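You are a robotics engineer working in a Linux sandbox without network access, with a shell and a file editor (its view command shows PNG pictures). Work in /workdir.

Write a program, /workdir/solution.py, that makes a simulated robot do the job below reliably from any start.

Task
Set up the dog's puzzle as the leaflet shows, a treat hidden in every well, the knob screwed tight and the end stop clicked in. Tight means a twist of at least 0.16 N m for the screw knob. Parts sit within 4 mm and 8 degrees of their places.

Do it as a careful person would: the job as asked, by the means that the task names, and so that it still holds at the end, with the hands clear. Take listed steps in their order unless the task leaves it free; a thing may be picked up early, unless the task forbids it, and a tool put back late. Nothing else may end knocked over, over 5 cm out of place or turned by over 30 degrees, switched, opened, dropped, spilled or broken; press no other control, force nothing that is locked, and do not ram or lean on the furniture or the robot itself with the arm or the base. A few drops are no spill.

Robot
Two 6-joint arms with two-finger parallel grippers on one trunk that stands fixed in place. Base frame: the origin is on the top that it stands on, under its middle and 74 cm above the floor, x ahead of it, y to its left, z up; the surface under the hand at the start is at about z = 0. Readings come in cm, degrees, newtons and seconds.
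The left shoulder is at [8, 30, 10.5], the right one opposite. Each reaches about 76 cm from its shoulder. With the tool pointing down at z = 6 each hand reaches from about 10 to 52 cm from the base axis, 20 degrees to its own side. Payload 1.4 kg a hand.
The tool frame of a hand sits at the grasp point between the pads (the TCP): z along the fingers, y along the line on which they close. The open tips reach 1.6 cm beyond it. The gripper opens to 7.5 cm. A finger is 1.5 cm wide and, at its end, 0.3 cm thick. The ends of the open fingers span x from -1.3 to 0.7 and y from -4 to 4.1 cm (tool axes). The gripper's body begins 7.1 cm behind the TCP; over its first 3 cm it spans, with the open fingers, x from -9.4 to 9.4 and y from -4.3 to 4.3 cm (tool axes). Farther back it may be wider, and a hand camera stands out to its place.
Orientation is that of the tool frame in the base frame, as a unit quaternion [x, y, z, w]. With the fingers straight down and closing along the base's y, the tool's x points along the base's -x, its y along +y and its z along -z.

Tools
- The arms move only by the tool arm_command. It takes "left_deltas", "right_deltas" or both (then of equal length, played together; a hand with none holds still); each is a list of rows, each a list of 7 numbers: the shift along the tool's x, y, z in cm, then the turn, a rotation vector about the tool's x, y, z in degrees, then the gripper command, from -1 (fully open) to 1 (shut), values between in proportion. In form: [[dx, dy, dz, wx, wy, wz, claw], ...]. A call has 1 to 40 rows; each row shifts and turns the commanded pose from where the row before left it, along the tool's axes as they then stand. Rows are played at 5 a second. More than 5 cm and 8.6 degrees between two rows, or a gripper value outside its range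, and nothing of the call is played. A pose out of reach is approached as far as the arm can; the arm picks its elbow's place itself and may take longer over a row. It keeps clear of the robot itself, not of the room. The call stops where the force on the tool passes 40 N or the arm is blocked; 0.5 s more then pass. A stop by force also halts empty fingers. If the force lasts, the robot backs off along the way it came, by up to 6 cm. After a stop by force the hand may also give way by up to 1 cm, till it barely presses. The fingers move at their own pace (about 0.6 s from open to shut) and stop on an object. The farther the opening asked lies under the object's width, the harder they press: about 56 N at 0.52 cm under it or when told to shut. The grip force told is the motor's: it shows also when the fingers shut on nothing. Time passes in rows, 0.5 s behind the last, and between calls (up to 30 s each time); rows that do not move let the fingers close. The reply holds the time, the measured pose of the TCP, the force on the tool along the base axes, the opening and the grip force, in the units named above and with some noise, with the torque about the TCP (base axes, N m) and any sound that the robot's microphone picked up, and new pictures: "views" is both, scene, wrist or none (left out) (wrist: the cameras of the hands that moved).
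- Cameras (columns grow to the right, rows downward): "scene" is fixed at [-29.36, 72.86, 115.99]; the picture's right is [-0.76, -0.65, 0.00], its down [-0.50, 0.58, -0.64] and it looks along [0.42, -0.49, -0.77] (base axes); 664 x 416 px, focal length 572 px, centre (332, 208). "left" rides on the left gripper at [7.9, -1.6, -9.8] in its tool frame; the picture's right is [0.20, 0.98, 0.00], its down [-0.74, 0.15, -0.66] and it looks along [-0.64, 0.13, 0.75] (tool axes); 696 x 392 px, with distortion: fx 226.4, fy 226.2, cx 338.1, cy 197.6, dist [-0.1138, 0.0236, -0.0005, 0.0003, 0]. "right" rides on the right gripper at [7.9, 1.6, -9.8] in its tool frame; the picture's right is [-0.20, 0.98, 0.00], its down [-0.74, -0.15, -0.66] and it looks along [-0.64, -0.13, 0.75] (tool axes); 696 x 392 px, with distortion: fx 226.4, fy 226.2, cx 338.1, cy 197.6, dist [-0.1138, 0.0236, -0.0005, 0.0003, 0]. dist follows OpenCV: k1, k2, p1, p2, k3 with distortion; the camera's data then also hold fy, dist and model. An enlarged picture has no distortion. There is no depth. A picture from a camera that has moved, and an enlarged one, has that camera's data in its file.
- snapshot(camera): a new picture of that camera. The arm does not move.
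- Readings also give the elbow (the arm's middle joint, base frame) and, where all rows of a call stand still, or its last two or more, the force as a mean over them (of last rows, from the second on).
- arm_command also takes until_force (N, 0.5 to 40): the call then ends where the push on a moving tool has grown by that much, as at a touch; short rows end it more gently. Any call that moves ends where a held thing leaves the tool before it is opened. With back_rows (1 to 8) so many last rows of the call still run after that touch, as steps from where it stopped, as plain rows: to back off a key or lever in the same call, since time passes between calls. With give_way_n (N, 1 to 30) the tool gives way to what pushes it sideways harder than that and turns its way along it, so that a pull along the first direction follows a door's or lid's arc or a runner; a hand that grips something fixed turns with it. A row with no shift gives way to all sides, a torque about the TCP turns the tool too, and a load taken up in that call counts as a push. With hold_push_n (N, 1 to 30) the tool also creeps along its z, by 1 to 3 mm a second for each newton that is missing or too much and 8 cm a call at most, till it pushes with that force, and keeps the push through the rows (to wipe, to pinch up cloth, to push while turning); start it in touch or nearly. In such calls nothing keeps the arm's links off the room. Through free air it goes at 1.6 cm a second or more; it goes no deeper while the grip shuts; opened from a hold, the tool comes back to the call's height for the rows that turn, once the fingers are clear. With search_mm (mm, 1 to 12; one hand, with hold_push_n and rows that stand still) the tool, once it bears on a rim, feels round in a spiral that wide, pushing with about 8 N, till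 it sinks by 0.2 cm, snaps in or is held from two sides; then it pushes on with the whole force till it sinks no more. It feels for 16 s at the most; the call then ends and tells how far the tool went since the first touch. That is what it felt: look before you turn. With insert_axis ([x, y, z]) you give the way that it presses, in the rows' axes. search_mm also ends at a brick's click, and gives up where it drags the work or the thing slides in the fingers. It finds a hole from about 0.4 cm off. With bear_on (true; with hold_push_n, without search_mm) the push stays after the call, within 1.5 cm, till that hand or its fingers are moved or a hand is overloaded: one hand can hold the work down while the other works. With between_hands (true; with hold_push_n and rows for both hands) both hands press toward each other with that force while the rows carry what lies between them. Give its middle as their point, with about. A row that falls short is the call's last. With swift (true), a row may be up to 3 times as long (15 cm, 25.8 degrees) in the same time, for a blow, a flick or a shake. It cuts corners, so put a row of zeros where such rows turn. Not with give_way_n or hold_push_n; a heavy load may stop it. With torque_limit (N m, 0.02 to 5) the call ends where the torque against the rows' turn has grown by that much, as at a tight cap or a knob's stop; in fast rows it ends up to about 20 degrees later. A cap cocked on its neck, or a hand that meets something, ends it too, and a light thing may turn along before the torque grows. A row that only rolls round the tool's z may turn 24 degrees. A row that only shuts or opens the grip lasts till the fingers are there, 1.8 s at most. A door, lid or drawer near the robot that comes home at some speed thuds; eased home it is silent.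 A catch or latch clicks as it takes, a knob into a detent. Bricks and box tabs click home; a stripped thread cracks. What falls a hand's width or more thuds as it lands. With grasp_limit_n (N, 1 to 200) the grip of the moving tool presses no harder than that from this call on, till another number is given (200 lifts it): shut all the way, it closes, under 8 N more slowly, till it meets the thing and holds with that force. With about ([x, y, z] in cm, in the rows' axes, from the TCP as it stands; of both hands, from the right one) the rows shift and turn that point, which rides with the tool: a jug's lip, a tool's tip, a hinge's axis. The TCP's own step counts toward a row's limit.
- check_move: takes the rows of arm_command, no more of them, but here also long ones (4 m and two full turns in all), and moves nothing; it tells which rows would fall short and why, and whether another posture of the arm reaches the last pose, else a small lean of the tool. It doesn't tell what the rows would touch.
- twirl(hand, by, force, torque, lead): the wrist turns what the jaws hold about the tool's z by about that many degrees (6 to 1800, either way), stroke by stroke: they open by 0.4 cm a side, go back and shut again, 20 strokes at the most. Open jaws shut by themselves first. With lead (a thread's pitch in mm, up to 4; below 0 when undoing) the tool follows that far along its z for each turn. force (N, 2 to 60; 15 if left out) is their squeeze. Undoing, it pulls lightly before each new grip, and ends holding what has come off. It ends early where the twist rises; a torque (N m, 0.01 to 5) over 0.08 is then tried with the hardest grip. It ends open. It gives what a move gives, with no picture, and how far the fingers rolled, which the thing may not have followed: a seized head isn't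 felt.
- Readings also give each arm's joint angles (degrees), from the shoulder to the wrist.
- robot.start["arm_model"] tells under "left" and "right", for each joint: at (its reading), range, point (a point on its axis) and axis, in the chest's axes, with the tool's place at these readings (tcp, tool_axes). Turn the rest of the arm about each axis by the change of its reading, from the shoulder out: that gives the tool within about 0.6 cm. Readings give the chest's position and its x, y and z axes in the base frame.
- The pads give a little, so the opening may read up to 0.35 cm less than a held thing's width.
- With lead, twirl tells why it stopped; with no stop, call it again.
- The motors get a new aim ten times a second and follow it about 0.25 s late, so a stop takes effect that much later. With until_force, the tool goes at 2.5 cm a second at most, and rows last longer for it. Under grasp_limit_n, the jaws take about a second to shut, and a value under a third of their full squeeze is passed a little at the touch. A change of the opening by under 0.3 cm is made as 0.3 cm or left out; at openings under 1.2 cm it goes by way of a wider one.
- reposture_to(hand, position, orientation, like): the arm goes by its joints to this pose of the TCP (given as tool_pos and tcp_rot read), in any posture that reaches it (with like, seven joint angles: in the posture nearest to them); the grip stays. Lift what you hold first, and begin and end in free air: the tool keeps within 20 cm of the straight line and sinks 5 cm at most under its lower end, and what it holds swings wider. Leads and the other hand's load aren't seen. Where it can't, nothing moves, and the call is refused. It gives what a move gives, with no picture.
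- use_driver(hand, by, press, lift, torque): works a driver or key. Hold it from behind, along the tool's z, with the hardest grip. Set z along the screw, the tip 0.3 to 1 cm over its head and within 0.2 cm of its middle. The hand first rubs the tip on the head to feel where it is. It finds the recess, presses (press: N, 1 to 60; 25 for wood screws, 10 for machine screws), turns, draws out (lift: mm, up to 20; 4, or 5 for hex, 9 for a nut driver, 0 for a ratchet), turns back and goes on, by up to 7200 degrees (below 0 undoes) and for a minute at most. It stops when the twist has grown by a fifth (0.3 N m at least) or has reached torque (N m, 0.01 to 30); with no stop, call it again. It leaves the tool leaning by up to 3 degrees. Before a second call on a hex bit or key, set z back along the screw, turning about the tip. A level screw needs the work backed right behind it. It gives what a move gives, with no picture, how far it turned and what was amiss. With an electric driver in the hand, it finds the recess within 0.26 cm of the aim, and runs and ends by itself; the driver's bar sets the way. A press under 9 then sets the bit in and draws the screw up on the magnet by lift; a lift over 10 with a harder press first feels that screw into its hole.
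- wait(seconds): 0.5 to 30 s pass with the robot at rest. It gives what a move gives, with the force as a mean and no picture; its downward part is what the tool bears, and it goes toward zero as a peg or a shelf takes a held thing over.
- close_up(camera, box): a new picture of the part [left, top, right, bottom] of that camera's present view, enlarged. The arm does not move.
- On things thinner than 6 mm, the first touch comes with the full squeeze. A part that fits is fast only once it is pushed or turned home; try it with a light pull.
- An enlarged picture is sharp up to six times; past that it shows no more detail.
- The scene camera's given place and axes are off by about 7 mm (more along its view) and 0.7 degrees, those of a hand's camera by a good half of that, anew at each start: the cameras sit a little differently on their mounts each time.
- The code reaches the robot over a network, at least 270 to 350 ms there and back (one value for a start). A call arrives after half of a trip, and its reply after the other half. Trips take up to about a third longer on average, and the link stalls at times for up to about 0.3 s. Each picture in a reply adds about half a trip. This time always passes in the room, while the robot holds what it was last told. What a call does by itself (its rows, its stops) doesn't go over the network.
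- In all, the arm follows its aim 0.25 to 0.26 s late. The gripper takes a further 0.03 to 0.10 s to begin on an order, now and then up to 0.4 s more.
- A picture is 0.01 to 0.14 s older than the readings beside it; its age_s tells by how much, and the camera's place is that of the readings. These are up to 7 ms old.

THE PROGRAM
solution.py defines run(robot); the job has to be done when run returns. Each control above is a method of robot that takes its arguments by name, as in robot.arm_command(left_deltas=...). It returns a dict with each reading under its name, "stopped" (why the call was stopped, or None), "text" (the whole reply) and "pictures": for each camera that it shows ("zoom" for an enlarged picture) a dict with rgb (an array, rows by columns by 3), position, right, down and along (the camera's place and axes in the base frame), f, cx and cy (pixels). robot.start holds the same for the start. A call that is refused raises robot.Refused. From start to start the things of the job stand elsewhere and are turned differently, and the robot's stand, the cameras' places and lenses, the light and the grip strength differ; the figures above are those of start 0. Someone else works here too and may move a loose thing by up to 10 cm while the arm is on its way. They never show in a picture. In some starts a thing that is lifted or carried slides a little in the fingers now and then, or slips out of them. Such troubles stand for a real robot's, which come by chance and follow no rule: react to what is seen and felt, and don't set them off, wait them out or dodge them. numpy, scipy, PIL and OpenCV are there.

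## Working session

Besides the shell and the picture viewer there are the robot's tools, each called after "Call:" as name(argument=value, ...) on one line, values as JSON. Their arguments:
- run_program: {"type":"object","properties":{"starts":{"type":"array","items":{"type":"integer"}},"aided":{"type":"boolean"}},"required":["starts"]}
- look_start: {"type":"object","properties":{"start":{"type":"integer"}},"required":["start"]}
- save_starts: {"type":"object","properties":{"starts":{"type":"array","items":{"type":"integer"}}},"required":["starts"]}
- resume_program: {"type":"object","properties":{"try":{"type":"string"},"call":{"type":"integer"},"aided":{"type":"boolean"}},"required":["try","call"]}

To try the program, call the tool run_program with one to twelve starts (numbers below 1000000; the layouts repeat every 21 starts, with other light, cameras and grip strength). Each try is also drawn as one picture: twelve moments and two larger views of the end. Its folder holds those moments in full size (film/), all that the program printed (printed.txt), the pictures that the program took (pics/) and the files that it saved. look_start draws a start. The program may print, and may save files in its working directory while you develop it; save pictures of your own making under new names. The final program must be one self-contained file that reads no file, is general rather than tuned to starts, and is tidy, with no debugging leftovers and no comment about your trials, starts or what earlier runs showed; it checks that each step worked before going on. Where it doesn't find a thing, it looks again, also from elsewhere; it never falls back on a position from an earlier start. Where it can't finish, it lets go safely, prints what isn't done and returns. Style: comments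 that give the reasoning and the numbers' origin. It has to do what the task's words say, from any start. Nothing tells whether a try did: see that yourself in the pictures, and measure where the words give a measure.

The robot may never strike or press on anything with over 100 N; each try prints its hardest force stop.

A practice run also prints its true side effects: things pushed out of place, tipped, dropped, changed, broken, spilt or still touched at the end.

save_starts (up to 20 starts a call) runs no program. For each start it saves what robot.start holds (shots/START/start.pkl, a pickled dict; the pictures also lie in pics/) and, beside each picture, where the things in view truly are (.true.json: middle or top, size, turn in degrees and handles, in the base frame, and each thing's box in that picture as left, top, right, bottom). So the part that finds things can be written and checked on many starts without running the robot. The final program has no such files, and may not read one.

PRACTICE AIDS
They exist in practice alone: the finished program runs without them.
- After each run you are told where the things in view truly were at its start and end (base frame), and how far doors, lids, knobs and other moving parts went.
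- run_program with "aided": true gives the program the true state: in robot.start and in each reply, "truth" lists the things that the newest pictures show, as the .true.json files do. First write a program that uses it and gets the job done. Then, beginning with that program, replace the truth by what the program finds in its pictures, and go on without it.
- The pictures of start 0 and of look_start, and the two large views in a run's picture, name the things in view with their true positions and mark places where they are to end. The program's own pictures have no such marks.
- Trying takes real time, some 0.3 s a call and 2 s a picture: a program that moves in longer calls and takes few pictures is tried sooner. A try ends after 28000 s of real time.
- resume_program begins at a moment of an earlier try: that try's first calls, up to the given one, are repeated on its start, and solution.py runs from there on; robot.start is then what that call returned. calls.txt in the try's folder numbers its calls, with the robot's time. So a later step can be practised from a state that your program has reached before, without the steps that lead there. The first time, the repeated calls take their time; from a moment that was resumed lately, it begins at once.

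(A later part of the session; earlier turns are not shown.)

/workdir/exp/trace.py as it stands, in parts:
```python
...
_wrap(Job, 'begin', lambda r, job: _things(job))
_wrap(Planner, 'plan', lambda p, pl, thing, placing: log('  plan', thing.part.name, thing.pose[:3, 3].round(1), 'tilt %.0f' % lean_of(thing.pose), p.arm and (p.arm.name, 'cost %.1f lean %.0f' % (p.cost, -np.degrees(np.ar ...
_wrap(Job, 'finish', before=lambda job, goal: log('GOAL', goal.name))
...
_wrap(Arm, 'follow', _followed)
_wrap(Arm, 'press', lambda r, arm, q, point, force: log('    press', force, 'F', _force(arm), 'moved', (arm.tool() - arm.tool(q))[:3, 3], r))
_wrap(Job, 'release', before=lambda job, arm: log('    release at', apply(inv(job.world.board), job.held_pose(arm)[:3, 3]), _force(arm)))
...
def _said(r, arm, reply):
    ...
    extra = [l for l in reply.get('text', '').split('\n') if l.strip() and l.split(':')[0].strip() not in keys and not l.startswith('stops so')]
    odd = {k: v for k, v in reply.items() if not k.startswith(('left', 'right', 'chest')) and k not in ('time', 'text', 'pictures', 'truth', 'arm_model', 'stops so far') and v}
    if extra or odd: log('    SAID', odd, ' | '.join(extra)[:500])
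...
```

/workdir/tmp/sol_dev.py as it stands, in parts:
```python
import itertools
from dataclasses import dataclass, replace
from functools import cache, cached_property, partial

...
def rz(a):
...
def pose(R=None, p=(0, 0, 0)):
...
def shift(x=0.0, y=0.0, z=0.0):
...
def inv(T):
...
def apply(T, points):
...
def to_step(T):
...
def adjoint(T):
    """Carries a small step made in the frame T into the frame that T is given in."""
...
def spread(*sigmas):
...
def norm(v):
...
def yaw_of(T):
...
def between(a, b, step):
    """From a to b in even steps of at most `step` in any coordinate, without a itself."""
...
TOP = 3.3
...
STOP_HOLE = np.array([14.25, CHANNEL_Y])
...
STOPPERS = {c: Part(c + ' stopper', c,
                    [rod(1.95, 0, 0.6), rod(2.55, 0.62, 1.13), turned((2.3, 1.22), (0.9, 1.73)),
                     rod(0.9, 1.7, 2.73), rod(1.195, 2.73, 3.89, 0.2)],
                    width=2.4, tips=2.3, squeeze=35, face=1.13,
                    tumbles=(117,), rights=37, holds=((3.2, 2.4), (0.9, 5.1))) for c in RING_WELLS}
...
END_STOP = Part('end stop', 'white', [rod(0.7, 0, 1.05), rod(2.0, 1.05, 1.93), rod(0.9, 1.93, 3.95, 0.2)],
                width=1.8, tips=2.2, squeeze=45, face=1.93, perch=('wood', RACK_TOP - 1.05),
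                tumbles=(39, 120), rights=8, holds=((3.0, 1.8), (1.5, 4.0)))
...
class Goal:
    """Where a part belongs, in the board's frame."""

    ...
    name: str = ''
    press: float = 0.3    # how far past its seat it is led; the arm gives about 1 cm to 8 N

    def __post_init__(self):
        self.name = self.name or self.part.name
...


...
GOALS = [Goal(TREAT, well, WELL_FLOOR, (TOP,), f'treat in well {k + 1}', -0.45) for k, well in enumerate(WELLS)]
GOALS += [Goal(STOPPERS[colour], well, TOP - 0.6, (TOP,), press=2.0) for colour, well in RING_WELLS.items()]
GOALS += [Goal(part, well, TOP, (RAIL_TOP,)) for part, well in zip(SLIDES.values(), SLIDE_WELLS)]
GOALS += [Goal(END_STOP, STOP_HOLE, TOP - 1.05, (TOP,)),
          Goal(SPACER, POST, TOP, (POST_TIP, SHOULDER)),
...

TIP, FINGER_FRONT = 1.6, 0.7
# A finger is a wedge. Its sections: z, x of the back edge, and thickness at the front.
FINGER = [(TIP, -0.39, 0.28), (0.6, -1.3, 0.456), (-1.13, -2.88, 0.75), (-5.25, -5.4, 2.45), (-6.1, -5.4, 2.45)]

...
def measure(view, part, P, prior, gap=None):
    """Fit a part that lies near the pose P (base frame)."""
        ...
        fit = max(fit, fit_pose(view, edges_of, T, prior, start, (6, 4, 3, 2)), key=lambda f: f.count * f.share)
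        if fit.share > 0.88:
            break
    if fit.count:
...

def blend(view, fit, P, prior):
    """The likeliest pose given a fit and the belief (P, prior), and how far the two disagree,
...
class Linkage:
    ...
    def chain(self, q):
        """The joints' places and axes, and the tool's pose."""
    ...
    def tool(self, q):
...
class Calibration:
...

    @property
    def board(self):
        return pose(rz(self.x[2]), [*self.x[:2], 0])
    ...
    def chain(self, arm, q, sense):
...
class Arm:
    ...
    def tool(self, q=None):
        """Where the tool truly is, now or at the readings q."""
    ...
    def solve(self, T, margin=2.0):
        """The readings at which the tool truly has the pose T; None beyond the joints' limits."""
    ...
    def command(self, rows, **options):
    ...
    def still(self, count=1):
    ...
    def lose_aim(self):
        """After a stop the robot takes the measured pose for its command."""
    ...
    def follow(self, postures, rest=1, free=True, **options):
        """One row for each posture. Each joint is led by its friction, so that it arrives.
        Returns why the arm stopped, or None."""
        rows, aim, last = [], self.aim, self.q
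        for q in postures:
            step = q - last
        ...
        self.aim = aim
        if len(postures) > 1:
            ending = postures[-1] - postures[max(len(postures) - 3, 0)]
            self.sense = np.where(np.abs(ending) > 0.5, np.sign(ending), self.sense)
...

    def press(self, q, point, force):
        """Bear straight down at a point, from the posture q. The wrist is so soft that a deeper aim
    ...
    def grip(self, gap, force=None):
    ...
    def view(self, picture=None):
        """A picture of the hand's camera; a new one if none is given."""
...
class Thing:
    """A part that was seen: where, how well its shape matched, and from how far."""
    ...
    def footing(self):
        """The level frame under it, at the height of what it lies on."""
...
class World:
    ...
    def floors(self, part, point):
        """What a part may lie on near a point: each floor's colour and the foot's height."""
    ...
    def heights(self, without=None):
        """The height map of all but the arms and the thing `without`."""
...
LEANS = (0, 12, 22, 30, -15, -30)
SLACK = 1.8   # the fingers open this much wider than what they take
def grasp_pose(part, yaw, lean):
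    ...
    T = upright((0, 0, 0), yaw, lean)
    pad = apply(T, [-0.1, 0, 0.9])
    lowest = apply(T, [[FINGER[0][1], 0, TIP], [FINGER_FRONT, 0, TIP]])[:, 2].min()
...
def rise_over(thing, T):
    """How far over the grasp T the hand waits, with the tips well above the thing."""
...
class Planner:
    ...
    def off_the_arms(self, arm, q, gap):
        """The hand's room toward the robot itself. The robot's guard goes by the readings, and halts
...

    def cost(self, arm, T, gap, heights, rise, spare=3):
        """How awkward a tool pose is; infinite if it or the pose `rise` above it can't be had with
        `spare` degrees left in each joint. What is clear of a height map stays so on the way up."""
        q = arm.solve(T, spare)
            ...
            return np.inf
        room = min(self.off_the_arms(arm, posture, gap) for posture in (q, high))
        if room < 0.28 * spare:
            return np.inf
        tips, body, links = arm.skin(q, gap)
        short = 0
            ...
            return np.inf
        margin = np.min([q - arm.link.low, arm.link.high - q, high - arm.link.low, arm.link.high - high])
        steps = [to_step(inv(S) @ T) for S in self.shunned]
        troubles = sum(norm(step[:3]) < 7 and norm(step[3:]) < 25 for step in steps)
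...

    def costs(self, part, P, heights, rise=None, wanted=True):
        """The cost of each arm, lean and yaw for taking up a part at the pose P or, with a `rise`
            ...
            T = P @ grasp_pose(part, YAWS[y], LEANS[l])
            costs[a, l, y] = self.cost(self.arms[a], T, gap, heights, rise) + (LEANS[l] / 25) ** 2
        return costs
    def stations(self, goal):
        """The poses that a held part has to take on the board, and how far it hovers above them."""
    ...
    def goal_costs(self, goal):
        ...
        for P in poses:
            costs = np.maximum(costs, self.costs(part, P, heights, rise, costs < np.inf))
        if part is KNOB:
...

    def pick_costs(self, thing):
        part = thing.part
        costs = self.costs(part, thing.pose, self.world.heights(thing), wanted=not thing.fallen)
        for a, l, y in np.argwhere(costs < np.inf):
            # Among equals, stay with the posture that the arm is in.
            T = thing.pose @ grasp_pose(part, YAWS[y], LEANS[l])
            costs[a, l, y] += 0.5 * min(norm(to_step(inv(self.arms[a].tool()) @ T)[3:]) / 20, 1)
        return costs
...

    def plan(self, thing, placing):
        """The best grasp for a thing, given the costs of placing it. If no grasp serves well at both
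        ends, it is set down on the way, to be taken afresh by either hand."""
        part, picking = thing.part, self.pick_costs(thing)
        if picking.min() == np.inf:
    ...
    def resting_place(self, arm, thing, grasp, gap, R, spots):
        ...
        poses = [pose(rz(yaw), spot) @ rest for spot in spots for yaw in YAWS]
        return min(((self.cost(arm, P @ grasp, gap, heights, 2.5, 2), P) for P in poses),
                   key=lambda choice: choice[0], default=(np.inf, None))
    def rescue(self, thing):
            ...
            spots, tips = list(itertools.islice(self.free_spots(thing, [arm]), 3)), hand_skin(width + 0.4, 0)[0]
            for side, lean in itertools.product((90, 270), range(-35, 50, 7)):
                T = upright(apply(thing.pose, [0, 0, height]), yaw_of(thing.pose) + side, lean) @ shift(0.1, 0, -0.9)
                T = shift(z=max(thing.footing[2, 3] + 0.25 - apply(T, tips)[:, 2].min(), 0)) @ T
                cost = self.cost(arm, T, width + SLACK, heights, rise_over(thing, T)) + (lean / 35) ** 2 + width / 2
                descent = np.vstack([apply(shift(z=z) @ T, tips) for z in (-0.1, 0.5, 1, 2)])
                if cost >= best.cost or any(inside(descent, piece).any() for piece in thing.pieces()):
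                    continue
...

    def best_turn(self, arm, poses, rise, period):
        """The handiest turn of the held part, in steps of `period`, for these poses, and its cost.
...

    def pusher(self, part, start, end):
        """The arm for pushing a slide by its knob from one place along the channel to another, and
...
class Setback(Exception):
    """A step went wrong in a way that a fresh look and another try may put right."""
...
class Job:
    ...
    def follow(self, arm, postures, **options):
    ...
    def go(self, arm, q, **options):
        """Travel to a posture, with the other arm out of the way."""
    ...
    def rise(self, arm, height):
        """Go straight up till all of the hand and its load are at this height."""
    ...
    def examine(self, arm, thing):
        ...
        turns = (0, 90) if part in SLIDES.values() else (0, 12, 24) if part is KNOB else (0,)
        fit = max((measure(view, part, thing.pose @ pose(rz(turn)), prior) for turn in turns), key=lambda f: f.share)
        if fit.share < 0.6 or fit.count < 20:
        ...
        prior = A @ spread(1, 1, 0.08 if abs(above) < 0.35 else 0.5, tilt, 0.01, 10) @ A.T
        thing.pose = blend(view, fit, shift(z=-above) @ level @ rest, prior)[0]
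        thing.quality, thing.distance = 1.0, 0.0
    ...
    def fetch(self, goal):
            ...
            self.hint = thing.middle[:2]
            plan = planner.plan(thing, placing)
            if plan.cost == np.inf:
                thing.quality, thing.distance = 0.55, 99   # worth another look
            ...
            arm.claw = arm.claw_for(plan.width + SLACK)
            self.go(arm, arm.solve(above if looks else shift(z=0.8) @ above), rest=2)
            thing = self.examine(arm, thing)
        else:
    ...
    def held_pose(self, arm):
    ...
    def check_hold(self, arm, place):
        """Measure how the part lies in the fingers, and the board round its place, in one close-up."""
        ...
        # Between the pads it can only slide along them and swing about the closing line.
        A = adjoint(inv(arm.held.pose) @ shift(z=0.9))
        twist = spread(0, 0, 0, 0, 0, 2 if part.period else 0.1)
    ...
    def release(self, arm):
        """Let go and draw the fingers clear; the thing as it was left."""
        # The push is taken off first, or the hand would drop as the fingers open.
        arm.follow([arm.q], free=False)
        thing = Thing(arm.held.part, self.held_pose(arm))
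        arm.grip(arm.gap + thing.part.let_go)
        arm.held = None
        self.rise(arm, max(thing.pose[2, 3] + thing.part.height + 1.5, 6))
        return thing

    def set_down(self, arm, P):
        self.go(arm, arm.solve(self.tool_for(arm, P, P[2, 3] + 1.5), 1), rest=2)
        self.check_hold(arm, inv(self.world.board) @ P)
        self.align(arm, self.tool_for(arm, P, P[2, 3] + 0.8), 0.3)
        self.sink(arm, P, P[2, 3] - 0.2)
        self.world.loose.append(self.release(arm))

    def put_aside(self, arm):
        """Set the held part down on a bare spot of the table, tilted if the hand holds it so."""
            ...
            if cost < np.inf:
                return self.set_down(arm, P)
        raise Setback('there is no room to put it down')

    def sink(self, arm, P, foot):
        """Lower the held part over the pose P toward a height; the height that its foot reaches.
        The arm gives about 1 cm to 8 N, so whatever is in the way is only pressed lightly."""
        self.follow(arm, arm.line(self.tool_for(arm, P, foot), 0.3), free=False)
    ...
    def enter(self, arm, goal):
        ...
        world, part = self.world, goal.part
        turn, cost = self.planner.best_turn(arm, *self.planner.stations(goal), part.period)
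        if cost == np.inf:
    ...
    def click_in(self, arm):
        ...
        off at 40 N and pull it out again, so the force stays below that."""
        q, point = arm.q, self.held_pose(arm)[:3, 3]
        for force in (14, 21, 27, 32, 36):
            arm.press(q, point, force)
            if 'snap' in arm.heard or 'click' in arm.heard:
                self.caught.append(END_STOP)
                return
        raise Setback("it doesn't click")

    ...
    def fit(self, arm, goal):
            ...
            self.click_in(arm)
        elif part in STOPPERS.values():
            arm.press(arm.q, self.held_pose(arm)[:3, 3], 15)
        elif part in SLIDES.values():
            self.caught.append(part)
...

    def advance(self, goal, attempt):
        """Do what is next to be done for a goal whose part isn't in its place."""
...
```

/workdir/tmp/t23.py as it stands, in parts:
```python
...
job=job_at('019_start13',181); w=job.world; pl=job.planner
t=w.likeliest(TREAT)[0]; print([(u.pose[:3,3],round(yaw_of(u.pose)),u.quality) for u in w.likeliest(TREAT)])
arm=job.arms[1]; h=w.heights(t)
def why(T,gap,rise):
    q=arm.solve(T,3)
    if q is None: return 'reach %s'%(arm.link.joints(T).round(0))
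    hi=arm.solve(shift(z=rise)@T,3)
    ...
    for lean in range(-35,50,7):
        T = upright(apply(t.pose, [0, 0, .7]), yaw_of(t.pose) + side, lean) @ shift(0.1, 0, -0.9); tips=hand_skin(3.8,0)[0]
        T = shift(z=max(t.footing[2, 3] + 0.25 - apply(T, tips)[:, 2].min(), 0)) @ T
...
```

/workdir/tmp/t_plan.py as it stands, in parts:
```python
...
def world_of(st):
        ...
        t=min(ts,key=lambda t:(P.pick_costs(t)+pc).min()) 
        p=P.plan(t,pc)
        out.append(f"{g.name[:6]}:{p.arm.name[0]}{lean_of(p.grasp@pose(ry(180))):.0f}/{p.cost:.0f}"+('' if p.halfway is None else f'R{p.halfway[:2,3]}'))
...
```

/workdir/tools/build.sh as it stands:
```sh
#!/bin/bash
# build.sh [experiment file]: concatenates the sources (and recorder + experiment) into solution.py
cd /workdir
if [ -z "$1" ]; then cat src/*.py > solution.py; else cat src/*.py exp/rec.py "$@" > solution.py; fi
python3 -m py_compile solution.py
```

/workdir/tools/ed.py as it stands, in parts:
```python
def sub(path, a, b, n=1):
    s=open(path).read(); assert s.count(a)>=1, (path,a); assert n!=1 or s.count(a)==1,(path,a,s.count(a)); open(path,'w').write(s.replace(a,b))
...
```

```bash
cd /workdir; sed -i "s/'reach %s'%(arm.link.joints(T).round(0))/'reach %s'%(arm.link.joints(T))/" tmp/t23.py; sed -i "s/t=w.likeliest(TREAT)\[0\];/t=w.likeliest(TREAT)[1];/" tmp/t23.py; PYTHONPATH=tmp:$PYTHONPATH python3 tmp/t23.py
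```

```text
[(array([40.401, 17.591,  0.4  ]), 156, np.float64(0.705734604352387)), (array([ 14.945, -34.312,   0.4  ]), 12, 0.55)]
0 0 [-15. -30. 149.  59.  -1. -29.] room -0.43 0.21 tips 0.60 body 4.55 links 13.79
0 12 [-25. -44. 153.  60.  -8. -38.] room -0.70 -0.05 tips 0.60 body 6.50 links 14.71
0 22 [-39. -53. 155.  62. -18. -51.] room -2.09 -1.09 tips 0.60 body 6.98 links 13.98
0 30 [-56. -57. 156.  67. -28. -67.] room -2.87 -1.73 tips 0.60 body 6.68 links 14.09
0 -15 [ -9. -12. 143.  62.   4. -21.] room -0.43 -0.04 tips 0.60 body 2.90 links 10.56
0 -30 [ -5.   5. 136.  66.   7. -16.] room -0.05 0.17 tips 0.60 body 1.33 links 10.62
0 -40 [ -3.  16. 132.  70.   8. -13.] room 0.54 0.50 tips 0.40 body 0.83 links 8.91
0 40 [-82. -52. 158.  75. -41. -97.] room -3.44 -3.06 tips 0.60 body 4.29 links 14.70
180 0 reach [-47.738 -49.797 155.661  74.136   0.    120.262]
180 12 reach [-27.86  -37.833 151.105  75.995   7.658 140.762]
180 22 reach [-18.263 -26.051 146.94   78.348  10.882 151.587]
180 30 reach [-13.271 -16.537 143.456  80.65   12.325 157.763]
180 -15 [-88. -52. 159.  73. -15.  78.] room -3.86 -3.41 tips 0.60 body 5.86 links 14.07
180 -30 [-117.  -34.  162.   70.  -24.   46.] room -3.00 -3.51 tips 0.60 body 2.89 links 11.30
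180 -40 [-127.  -17.  162.   65.  -26.   33.] room -3.22 -3.49 tips 0.40 body 0.83 links 8.91
180 40 reach [ -9.036  -4.901 139.003  83.965  13.34  163.585]
90 -35 [ 57. -18. 160.  63.  22. -41.] room -2.87 -3.15 tips -0.25 body -2.69 links 9.80
90 -28 [ 50. -29. 160.  66.  19. -50.] room -2.96 -3.18 tips -0.25 body -0.02 links 11.38
90 -21 [ 41. -38. 159.  68.  16. -61.] room -2.76 -3.15 tips -0.25 body 1.46 links 12.74
90 -14 [ 29. -44. 158.  69.  11. -74.] room -3.13 -3.35 tips -0.25 body 4.29 links 13.87
90 -7 [ 14. -48. 157.  70.   5. -90.] room -3.22 -3.25 tips -0.16 body 4.30 links 14.75
90 0 [  -2.  -47.  156.   70.   -1. -106.] room -3.31 -3.06 tips -0.25 body 4.58 links 15.37
90 7 reach [ -14.677  -42.436  153.583   72.008   -6.252 -116.849]
90 14 reach [ -26.038  -36.343  151.283   73.794  -10.984 -128.879]
90 21 reach [ -34.726  -28.959  148.8     75.775  -14.221 -138.686]
90 28 reach [ -41.219  -21.     146.17    77.897  -16.326 -146.572]
90 35 reach [ -46.071  -12.857  143.427   80.151  -17.659 -152.958]
90 42 reach [ -49.73    -4.728  140.602   82.54   -18.477 -158.216]
90 49 reach [ -52.516    3.295  137.723   85.063  -18.948 -162.636]
270 -35 [-57.   9. 136.  66. -13.  16.] room 2.73 2.54 tips -0.25 body 0.61 links 8.90
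270 -28 [-56.   1. 139.  64. -11.  19.] room 2.75 2.62 tips -0.25 body 2.05 links 10.48
270 -21 [-53.  -7. 142.  62.  -9.  22.] room 2.67 2.30 tips -0.25 body 3.45 links 11.84
270 -14 [-51. -15. 145.  61.  -7.  26.] room 1.93 1.59 tips -0.25 body 4.80 links 12.97
270 -7 [-47. -23. 148.  60.  -4.  30.] room 1.05 0.87 tips -0.25 body 4.30 links 13.85
270 0 [-42. -31. 150.  59.  -1.  35.] room 0.09 0.15 tips -0.25 body 4.20 links 14.47
270 7 [-35. -38. 152.  60.   4.  41.] room -0.84 -0.57 tips -0.25 body 4.73 links 14.93
270 14 [-27. -45. 154.  61.  10.  49.] room -1.68 -1.24 tips -0.25 body 4.76 links 14.54
270 21 [-15. -49. 155.  63.  17.  60.] room -2.43 -1.96 tips -0.25 body 5.03 links 14.41
270 28 [ -0. -50. 156.  67.  26.  75.] room -2.90 -2.73 tips -0.25 body 3.49 links 14.79
270 35 [ 15. -47. 156.  71.  33.  93.] room -3.11 -3.29 tips -0.25 body 1.85 links 14.97
270 42 [ 30. -39. 157.  76.  38. 112.] room -2.96 -3.37 tips -0.25 body 0.15 links 14.07
270 49 reach [ 40.776 -27.401 157.049  79.329  41.415 129.934]
inf
```

```bash
cd /workdir; awk '{k=$3" "$4" "$5; if($4=="free"||$4=="held"||$4=="sunk"){k=$3" "$4; s=$6} else s=$7; print k, s}' tmp/o1.txt | python3 -c "
import sys,collections,numpy as np
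D=collections.defaultdict(list)
for l in sys.stdin:
    *k,s=l.split(); D[' '.join(k)].append(float(s))
for k,v in sorted(D.items()): print(k,len(v),np.sort(v)[:7],'median',np.median(v))
"; tail -1 tmp/o1.txt; grep -v "change $" tmp/o1.txt | grep -v "slide free" | cut -c1-170 | head -30
```

```text
blue slide free 6 [0.61 0.64 0.67 0.93 0.94 1.  ] median 0.8
blue slide held 3 [0.84 0.88 0.95] median 0.88
blue slide sunk 3 [0.95 0.97 1.  ] median 0.97
disc free 10 [0.62 0.63 0.66 0.66 0.72 0.72 0.96] median 0.72
disc held 3 [0.91 0.92 0.95] median 0.92
disc sunk 3 [0.86 0.89 0.89] median 0.89
end stop free 12 [0.98 0.98 0.99 0.99 0.99 0.99 0.99] median 0.99
end stop held 21 [0.74 0.76 0.78 0.79 0.79 0.8  0.8 ] median 0.87
end stop sunk 3 [0.96 0.96 0.98] median 0.96
green stopper free 3 [0.99 1.   1.  ] median 1.0
green stopper held 3 [0.95 0.97 0.99] median 0.97
green stopper sunk 3 [0.69 0.83 0.85] median 0.83
locking peg free 3 [0.92 0.93 0.94] median 0.93
locking peg held 3 [1. 1. 1.] median 1.0
locking peg sunk 3 [0.82 0.9  0.94] median 0.9
orange slide free 12 [0.53 0.61 0.61 0.61 0.78 0.87 0.88] median 0.875
orange slide held 4 [0.66 0.7  0.78 0.95] median 0.74
orange slide sunk 3 [0.91 0.94 1.  ] median 0.94
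red stopper free 3 [1. 1. 1.] median 1.0
red stopper held 3 [0.98 1.   1.  ] median 1.0
red stopper sunk 3 [0.65 0.69 0.89] median 0.69
screw knob free 6 [0.86 0.88 0.91 0.91 0.99 0.99] median 0.91
screw knob held 5 [0.96 0.97 0.99 1.   1.  ] median 0.99
screw knob sunk 3 [0.89 0.9  0.95] median 0.9
spacer ring free 4 [0.99 1.   1.   1.  ] median 1.0
spacer ring held 3 [0.88 0.89 0.94] median 0.89
spacer ring sunk 3 [0.94 0.95 0.97] median 0.95
treat free 41 [0.88 0.89 0.89 0.89 0.9  0.9  0.9 ] median 0.94
treat held 41 [0.71 0.73 0.74 0.75 0.75 0.76 0.79] median 0.86
treat sunk 40 [0.64 0.66 0.72 0.73 0.73 0.74 0.74] median 0.865
yellow stopper free 3 [0.99 1.   1.  ] median 1.0
yellow stopper held 3 [0.96 0.99 1.  ] median 0.99
yellow stopper sunk 3 [0.83 0.84 0.85] median 0.84
015_start7 21 treat held 88/99 0.89 step [-0.2   0.03 -0.24  0.22  2.46 -0.29]015_start10 11 treat free 146/161 0.91 step [ 0.11 -0.   -0.26 -0.01  0.02  2.18] change [ 0.13 -0.03 -0.14 -0.01  0.04 -0.37]
015_start10 19 treat sunk 62/76 0.82 step [-0.18  0.08 -0.15 -0.05  0.27  0.71] change [ 0.03 -0.    0.03 -0.09 -0.09  0.03]
015_start10 24 treat held 69/84 0.82 step [ 0.1  -0.07  0.03 -0.06 -1.95 -0.49] change [ 0.24 -0.02 -0.24  0.02 -5.43 -0.11]
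015_start10 38 blue slide sunk 18/18 1.00 step [-0.04 -0.05 -0.14 -0.67 -0.3  -0.92] change [-0.04 -0.02 -0.02 -0.23 -0.24 -1.14]
015_start10 50 spacer ring held 117/125 0.94 step [-0.04  0.04  0.06  0.3  -0.01 -0.02] change [-0.24  0.44  0.83 -5.05 -1.9  -0.01]
015_start10 63 disc free 55/88 0.62 step [ 0.03 -0.01 -0.03 -0.06  0.04  0.04] change [0.01 0.05 0.02 0.05 0.08 0.07]
015_start11 16 treat sunk 104/134 0.78 step [-0.11  0.13 -0.1   1.1  -0.81  0.68] change [ 0.1   0.    0.09  0.49 -1.67  0.13]
015_start11 38 blue slide sunk 33/34 0.97 step [-0.01 -0.    0.03  0.27  0.05 -0.2 ] change [-0.02 -0.    0.17  0.15  0.36 -0.07]
015_start13 2 treat free 143/148 0.97 step [ 0.1  -0.04 -0.12 -0.01  0.02 -2.44] change [ 0.1  -0.02 -0.11 -0.04 -0.04  0.21]
015_start2 17 treat free 149/162 0.92 step [ 0.1   0.02 -0.19  0.07 -0.02 -0.05] change [ 0.09  0.02 -0.09  0.02  0.03 -0.58]
015_start4 12 treat held 73/91 0.80 step [ 0.14 -0.05 -0.02 -0.43 -2.41 -0.72] change [ 0.02 -0.   -0.05  0.02  0.02  0.13]
015_start7 5 treat free 139/150 0.93 step [ 0.06 -0.02 -0.02 -0.05 -0.05  1.95] change [-0.   -0.01  0.03 -0.08 -0.04 -0.28]
015_start7 17 treat free 143/150 0.95 step [-0.03 -0.01 -0.18 -0.05 -0.01  2.18] change [-0.03  0.01 -0.04 -0.03 -0.02 -0.06]
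015_start7 21 treat held 88/99 0.89 step [-0.2   0.03 -0.24  0.22  2.46 -0.29]
```

```bash
cd /workdir && cat > tmp/p20.py <<'EOF'
from ed import *
sub(C,"        if fit.share > 0.88:\n","        if width and fit.share > 0.88:\n")
sub(A,"import itertools\n","import itertools\nimport re\n")
# guard replies
cut(D,"        rows, aim, last = [], self.aim, self.q\n","        if len(postures) > 1:\n","""        aims, last = [self.aim], self.q
        for q in postures:
            step, aim = q - last, aims[-1]
            led = q + self.FRICTION * np.sign(step)
            # A joint that need not move keeps its command, short of what would drag it off.
            kept = np.clip(aim + step, q - 1.3 * self.FRICTION, q + 1.3 * self.FRICTION)
            led = np.where(np.abs(step) > 0.04, led, kept)
            led = np.clip(led, self.link.low + 0.3, self.link.high - 0.3)
            delta = to_step(inv(self.link.tool(aim)) @ self.link.tool(led))
            parts = int(max(norm(delta[:3]) / 4.7, norm(delta[3:]) / 8.2)) + 1
            aims += [aim + (led - aim) * (k + 1) / parts for k in range(parts)]
            last = q
        poses = [self.link.tool(aim) for aim in aims]
        rows = [[*map(float, to_step(inv(a) @ b)), self.claw] for a, b in zip(poses, poses[1:])] + self.still(rest)
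        views, before = options.pop('views', None), self.q
        for first in range(0, len(rows), 40):
            extra = {'views': views} if views and first + 40 >= len(rows) else {}
            reply, _ = self.command(rows[first:first + 40], **options, **extra)
            short = next((text for key, text in reply.items() if 'out of reach' in key), None)
            if reply['stopped'] or (short and free):
                self.lose_aim()
            elif short:
                # The call has ended at the row that fell short, and what it pressed stays pressed.
                row = first + int(re.findall(r'\\d+', short + ' 1')[0])
                self.aim, self.doubt = aims[min(row, len(aims)) - 1], 1.0
            if reply['stopped'] or short:
                return reply['stopped'] or short
        self.aim = aim = aims[-1]
""")
cut(D,"    def press(self, q, point, force):","    @property\n    def twist",'''    def bearing_down(self, q, force):
        """The command that makes the pads press straight down from the posture q. The wrist is so soft
        that a deeper aim would tilt the tool, so each joint is led by just its share of the torque."""
        places, axes, T = self.link.chain(q)
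        torques = (axes * np.cross((apply(T, PADS) - places) / 100, [0, 0, -force])).sum(1)
        return q + torques / self.STIFFNESS

    def press(self, q, force):
        return self.follow(between(self.aim, self.bearing_down(q, force), 0.7), rest=3, free=False)

''')
sub(B,"TIP, FINGER_FRONT = 1.6, 0.7\n","TIP, FINGER_FRONT = 1.6, 0.7\nPADS = np.array([-0.1, 0, 0.9])   # the middle of the stretch that grips\n")
sub(F,"pad = apply(T, [-0.1, 0, 0.9])","pad = apply(T, PADS)")
sub(F,"@ shift(0.1, 0, -0.9)","@ shift(*-PADS)")
sub(G,"A = adjoint(inv(arm.held.pose) @ shift(z=0.9))","A = adjoint(inv(arm.held.pose) @ shift(*PADS))")
sub(B,"""    press: float = 0.3    # how far past its seat it is led; the arm gives about 1 cm to 8 N
""","""    press: float = 0.3    # how far past its seat it is led; the arm gives about 1 cm to 8 N
    force: float = 0      # N, if it has to be pressed home after that
""")
sub(B,"(TOP,), press=2.0) for colour","(TOP,), press=2.0, force=15) for colour")
sub(B,"Goal(END_STOP, STOP_HOLE, TOP - 1.05, (TOP,)),","Goal(END_STOP, STOP_HOLE, TOP - 1.05, (TOP,), force=30),")
sub(F,'''    def cost(self, arm, T, gap, heights, rise, spare=3):
        """How awkward a tool pose is; infinite if it or the pose `rise` above it can't be had with
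        `spare` degrees left in each joint. What is clear of a height map stays so on the way up."""''','''    def cost(self, arm, T, gap, heights, rise, spare=3, force=0):
        """How awkward a tool pose is; infinite if it or the pose `rise` above it can't be had with
        `spare` degrees left in each joint, or if the robot's guard wouldn't let it press down with
        that force. What is clear of a height map stays so on the way up."""''')
sub(F,'''        room = min(self.off_the_arms(arm, posture, gap) for posture in (q, high))
        if room < 0.28 * spare:
            return np.inf
''','''        postures = np.array([q, high] + ([arm.bearing_down(q, force)] if force else []))
        margin = np.min([postures - arm.link.low, arm.link.high - postures])
        room = min(self.off_the_arms(arm, posture, gap) for posture in postures)
        if room < 0.28 * spare or margin < 1:
            return np.inf
''')
sub(F,"        margin = np.min([q - arm.link.low, arm.link.high - q, high - arm.link.low, arm.link.high - high])\n","")
sub(F,"def costs(self, part, P, heights, rise=None, wanted=True):","def costs(self, part, P, heights, rise=None, wanted=True, force=0):")
sub(F,"self.cost(self.arms[a], T, gap, heights, rise) + (LEANS[l] / 25) ** 2","self.cost(self.arms[a], T, gap, heights, rise, force=force) + (LEANS[l] / 25) ** 2")
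sub(F,"self.costs(part, P, heights, rise, costs < np.inf))","self.costs(part, P, heights, rise, costs < np.inf, goal.force))")
cut(F,"    def best_turn(","    def pusher(",'''    def best_turn(self, arm, goal):
        """The handiest turn of the held part among those that look the same, and its cost.
        A grasp never comes out quite as planned, so it is granted a little more than a plan."""
        heights, gap, (poses, rise) = self.world.heights(), arm.gap + goal.part.let_go, self.stations(goal)
        turns = [pose(rz(yaw)) for yaw in np.arange(0, 360, goal.part.period or 9)]
        tools = [[shift(z=0.5) @ P @ turn @ inv(arm.held.pose) for P in poses] for turn in turns]
        costs = [max(self.cost(arm, T, gap, heights, rise - 0.5, 1.2, goal.force) for T in these) for these in tools]
        return turns[int(np.argmin(costs))], min(costs)

''')
sub(G,"self.planner.best_turn(arm, *self.planner.stations(goal), part.period)","self.planner.best_turn(arm, goal)")
sub(G,'''        q, point = arm.q, self.held_pose(arm)[:3, 3]
        for force in (14, 21, 27, 32, 36):
            arm.press(q, point, force)
            if 'snap' in arm.heard or 'click' in arm.heard:
                self.caught.append(END_STOP)
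                return
''','''        q = arm.q
        for force in (14, 21, 27, 32, 36):
            stopped = arm.press(q, force)
            if 'snap' in arm.heard or 'click' in arm.heard:
                self.caught.append(END_STOP)
                return
            if stopped:
                break
''')
sub(G,'''        elif part in STOPPERS.values():
            arm.press(arm.q, self.held_pose(arm)[:3, 3], 15)
''','''        elif goal.force:
            arm.press(arm.q, goal.force)
''')
sub(T,"lambda r, arm, q, point, force","lambda r, arm, q, force")
sub(T,"lambda p, pl, thing, placing: log","lambda p, pl, thing, placing, *a: log")
sub(T,"if not k.startswith(('left', 'right', 'chest')) and","if ('out of reach' in k or not k.startswith(('left', 'right', 'chest'))) and")
# loyalty
sub(F,"    def pick_costs(self, thing):\n",'''    def pick_costs(self, thing, loyalty=0.5):
        """The costs of taking a thing up; `loyalty` is added for leaving the arm's present posture."""
''')
sub(F,"            # Among equals, stay with the posture that the arm is in.\n","")
sub(F,"costs[a, l, y] += 0.5 * min(","costs[a, l, y] += loyalty * min(")
sub(F,"    def plan(self, thing, placing):","    def plan(self, thing, placing, loyalty):")
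sub(F,"part, picking = thing.part, self.pick_costs(thing)","part, picking = thing.part, self.pick_costs(thing, loyalty)")
sub(G,"            plan = planner.plan(thing, placing)\n","""            # Each look shifts the costs a little, which mustn't send the arms to and fro.
            plan = planner.plan(thing, placing, 0.5 + 2 * looks)
""")
sub(G,"""            self.go(arm, arm.solve(above if looks else shift(z=0.8) @ above), rest=2)
""","""            # A first sighting is rough, so the hand stays a little higher if it can.
            higher = None if looks else arm.solve(shift(z=0.8) @ above)
            self.target = T
            self.go(arm, arm.solve(above, 1) if higher is None else higher, rest=2)
""")
# examine
cut(G,"        fit = max((measure(view, part, thing.pose @ pose(rz(turn))","        thing.pose = blend(",'''        fits = [measure(view, part, thing.pose @ pose(rz(turn)), prior) for turn in turns]

        def over_floor(fit):
            foot = (view.pose @ fit.T @ inv(rest))[:3, 3]
            return min((foot[2] - z for _, z in world.floors(part, foot)), key=abs)

        # Such a fit makes up for the wrong size by a wrong distance, which takes it off its floor.
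        fit = max(fits, key=lambda fit: fit.count * fit.share * np.exp(-(over_floor(fit) / 0.8) ** 2))
        if fit.share < 0.6 or fit.count < 20:
            world.loose.remove(thing)
            world.mistaken.append(thing)
            raise Setback("it isn't what it seemed")
        # The floor that it lies on fixes its height better than its size in the picture does.
        P, above = view.pose @ fit.T, over_floor(fit)
        level = pose(rz(yaw_of(thing.pose if thing.fallen else P)), (P @ inv(rest))[:3, 3])
        prior = A @ spread(1, 1, 0.08 if abs(above) < 0.35 or level[2, 3] < 0 else 0.5, tilt, 0.01, 10) @ A.T
''')
# rescue and putting aside
sub(F,"self.cost(arm, P @ grasp, gap, heights, 2.5, 2), P) for P in poses),","self.cost(arm, shift(z=0.4) @ P @ grasp, gap, heights, 2.1, 2), P) for P in poses),")
sub(F,"""            for side, lean in itertools.product((90, 270), range(-35, 50, 7)):
""","""            # The tips go down nearly to the floor, or stay above the tray's rim.
            for side, lean, clear in itertools.product((90, 270), range(-35, 50, 7), (0.25, 0.6)):
""")
sub(F,"max(thing.footing[2, 3] + 0.25 - apply","max(thing.footing[2, 3] + clear - apply")
sub(F,"""                cost = self.cost(arm, T, width + SLACK, heights, rise_over(thing, T)) + (lean / 35) ** 2 + width / 2
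""","""                cost = self.cost(arm, T, width + SLACK, heights, rise_over(thing, T))
                cost += (lean / 35) ** 2 + width / 2 + clear
""")
sub(G,"""        self.check_hold(arm, inv(self.world.board) @ P)
""","""        try:
            self.check_hold(arm, inv(self.world.board) @ P)
        except Setback:
            if arm.gap < 1:   # otherwise it is still there, only hard to make out
                raise
""")
sub(G,"""                return self.set_down(arm, P)
        raise Setback('there is no room to put it down')
""","""                return self.set_down(arm, P)
        # With no such spot in reach, it is lowered onto whatever is beneath it.
        corners = apply(thing.pose, thing.part.corners)
        self.sink(arm, thing.pose, thing.pose[2, 3] - self.world.heights().room(corners, 0))
        self.world.loose.append(self.release(arm))
""")
cut(G,"""            arm.follow([arm.q], free=False)
            arm.held = None
""","    def advance(","""            arm.follow([arm.q], free=False)
            arm.held = None
            # The fingers may be in a well, so they only open wide once they are out.
            if arm.claw > 0.9:
                arm.grip(arm.gap + 0.5)
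            self.rise(arm, 6)
            arm.grip(max(arm.gap, 3.5))

""")
EOF
PYTHONPATH=tools:$PYTHONPATH python3 tmp/p20.py && tools/build.sh exp/trace.py && sed -i 's/P.plan(t,pc)/P.plan(t,pc,.5)/' tmp/t_plan.py && PYTHONPATH=tmp:$PYTHONPATH python3 tmp/t23.py | tail -1; cat > tmp/t24.py <<'EOF'
from t_plan import *
W,arms,tr=world_of(12); P=Planner(W,arms); a=arms[1]
for q,F in (([4.3,-24.9,136.8,54.3,3.7,8.6],13),([-9.9,-39.8,145.4,50.9,-18.7,-41.3],5),([-74.1,-44,155.8,16.7,-13.5,-12.6],0)):
    q=np.array(q); print([round(P.off_the_arms(a,a.bearing_down(q,f),1.7),2) for f in (0,F,F+3,30)])
for st in range(20):
    W,arms,tr=world_of(st); P=Planner(W,arms); out=[]
    for g in GOALS[:13]: W.placed.append(Thing(g.part,g.pose))
    c=P.goal_costs(GOALS[13]).min(-1); print(st,apply(W.board,GOALS[13].pose[:3,3]).round(0),c.round(1).tolist())
EOF
PYTHONPATH=tmp:$PYTHONPATH python3 tmp/t24.py
```

```text
3.3159847600980674
[np.float64(1.41), np.float64(0.2), np.float64(-0.06), np.float64(-1.14)]
[np.float64(2.01), np.float64(1.29), np.float64(0.91), np.float64(-0.93)]
[np.float64(3.63), np.float64(3.63), np.float64(2.42), np.float64(-3.63)]
0 [ 25. -11.   2.] [[2.5, 0.8, 1.4, 1.9, 2.4, 4.1], [0.5, 0.6, 1.2, 2.4, 1.3, 3.9]]
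1 [18.  6.  2.] [[0.6, 0.8, 1.4, 2.2, 1.3, 5.1], [0.7, 0.3, 0.9, 1.6, 1.8, 6.5]]
2 [24. 11.  2.] [[0.5, 0.7, 1.2, 2.3, 1.3, 3.4], [3.0, 0.4, 1.0, 1.7, 2.4, 4.1]]
3 [ 24. -29.   2.] [[inf, inf, inf, inf, inf, inf], [0.5, 0.9, 2.0, 3.8, 1.1, 2.8]]
4 [ 18. -35.   2.] [[inf, inf, inf, inf, inf, inf], [2.2, inf, 5.8, inf, 1.1, 2.9]]
5 [28. 27.  2.] [[0.5, 0.7, 1.4, 2.7, 1.2, 2.9], [inf, inf, inf, inf, inf, inf]]
6 [21.  0.  2.] [[0.5, 0.7, 1.4, 1.9, 1.6, 3.4], [0.5, 0.4, 0.8, 1.8, 1.7, 3.6]]
7 [ 21. -26.   2.] [[inf, inf, inf, inf, inf, inf], [0.6, 0.8, 2.4, 3.8, 1.0, 2.8]]
8 [ 24. -28.   2.] [[inf, inf, inf, inf, inf, inf], [0.5, 0.8, 1.9, 3.6, 1.1, 2.9]]
9 [25. 10.  2.] [[0.5, 0.7, 1.2, 2.4, 1.3, 3.1], [2.2, 0.5, 1.0, 1.8, 2.2, 3.9]]
10 [21.  2.  2.] [[0.6, 0.7, 1.5, 2.4, 1.5, 3.7], [0.6, 0.3, 0.9, 1.7, 1.8, 3.5]]
11 [ 26. -18.   2.] [[inf, inf, 1.4, 1.9, inf, 5.6], [0.6, 0.7, 1.7, 2.4, 1.2, 3.4]]
12 [ 23. -30.   2.] [[inf, inf, inf, inf, inf, inf], [0.5, 0.9, 2.5, 3.9, 1.1, 2.8]]
13 [ 20. -16.   2.] [[inf, 1.3, 1.2, 1.9, 2.8, 4.4], [0.6, 0.7, 1.6, 2.7, 1.1, 3.1]]
14 [19. -4.  2.] [[0.6, 0.7, 1.3, 1.9, 1.7, 8.2], [0.5, 0.3, 1.0, 1.8, 1.4, 4.0]]
15 [23. 10.  2.] [[0.5, 0.7, 1.2, 2.4, 1.3, 3.8], [1.9, 0.4, 1.0, 1.7, 2.2, 3.9]]
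16 [23. 11.  2.] [[0.5, 0.7, 1.4, 2.2, 1.3, 3.1], [2.1, 0.4, 0.9, 1.6, 2.3, 4.0]]
17 [ 19. -30.   2.] [[inf, inf, inf, inf, inf, inf], [0.6, inf, 7.6, inf, 1.1, 2.9]]
18 [ 19. -34.   2.] [[inf, inf, inf, inf, inf, inf], [0.6, 3.7, 3.4, 5.5, 1.1, 2.8]]
19 [24.  2.  2.] [[0.6, 0.7, 1.5, 2.0, 1.6, 3.8], [0.6, 0.4, 1.0, 1.8, 1.7, 3.7]]
```

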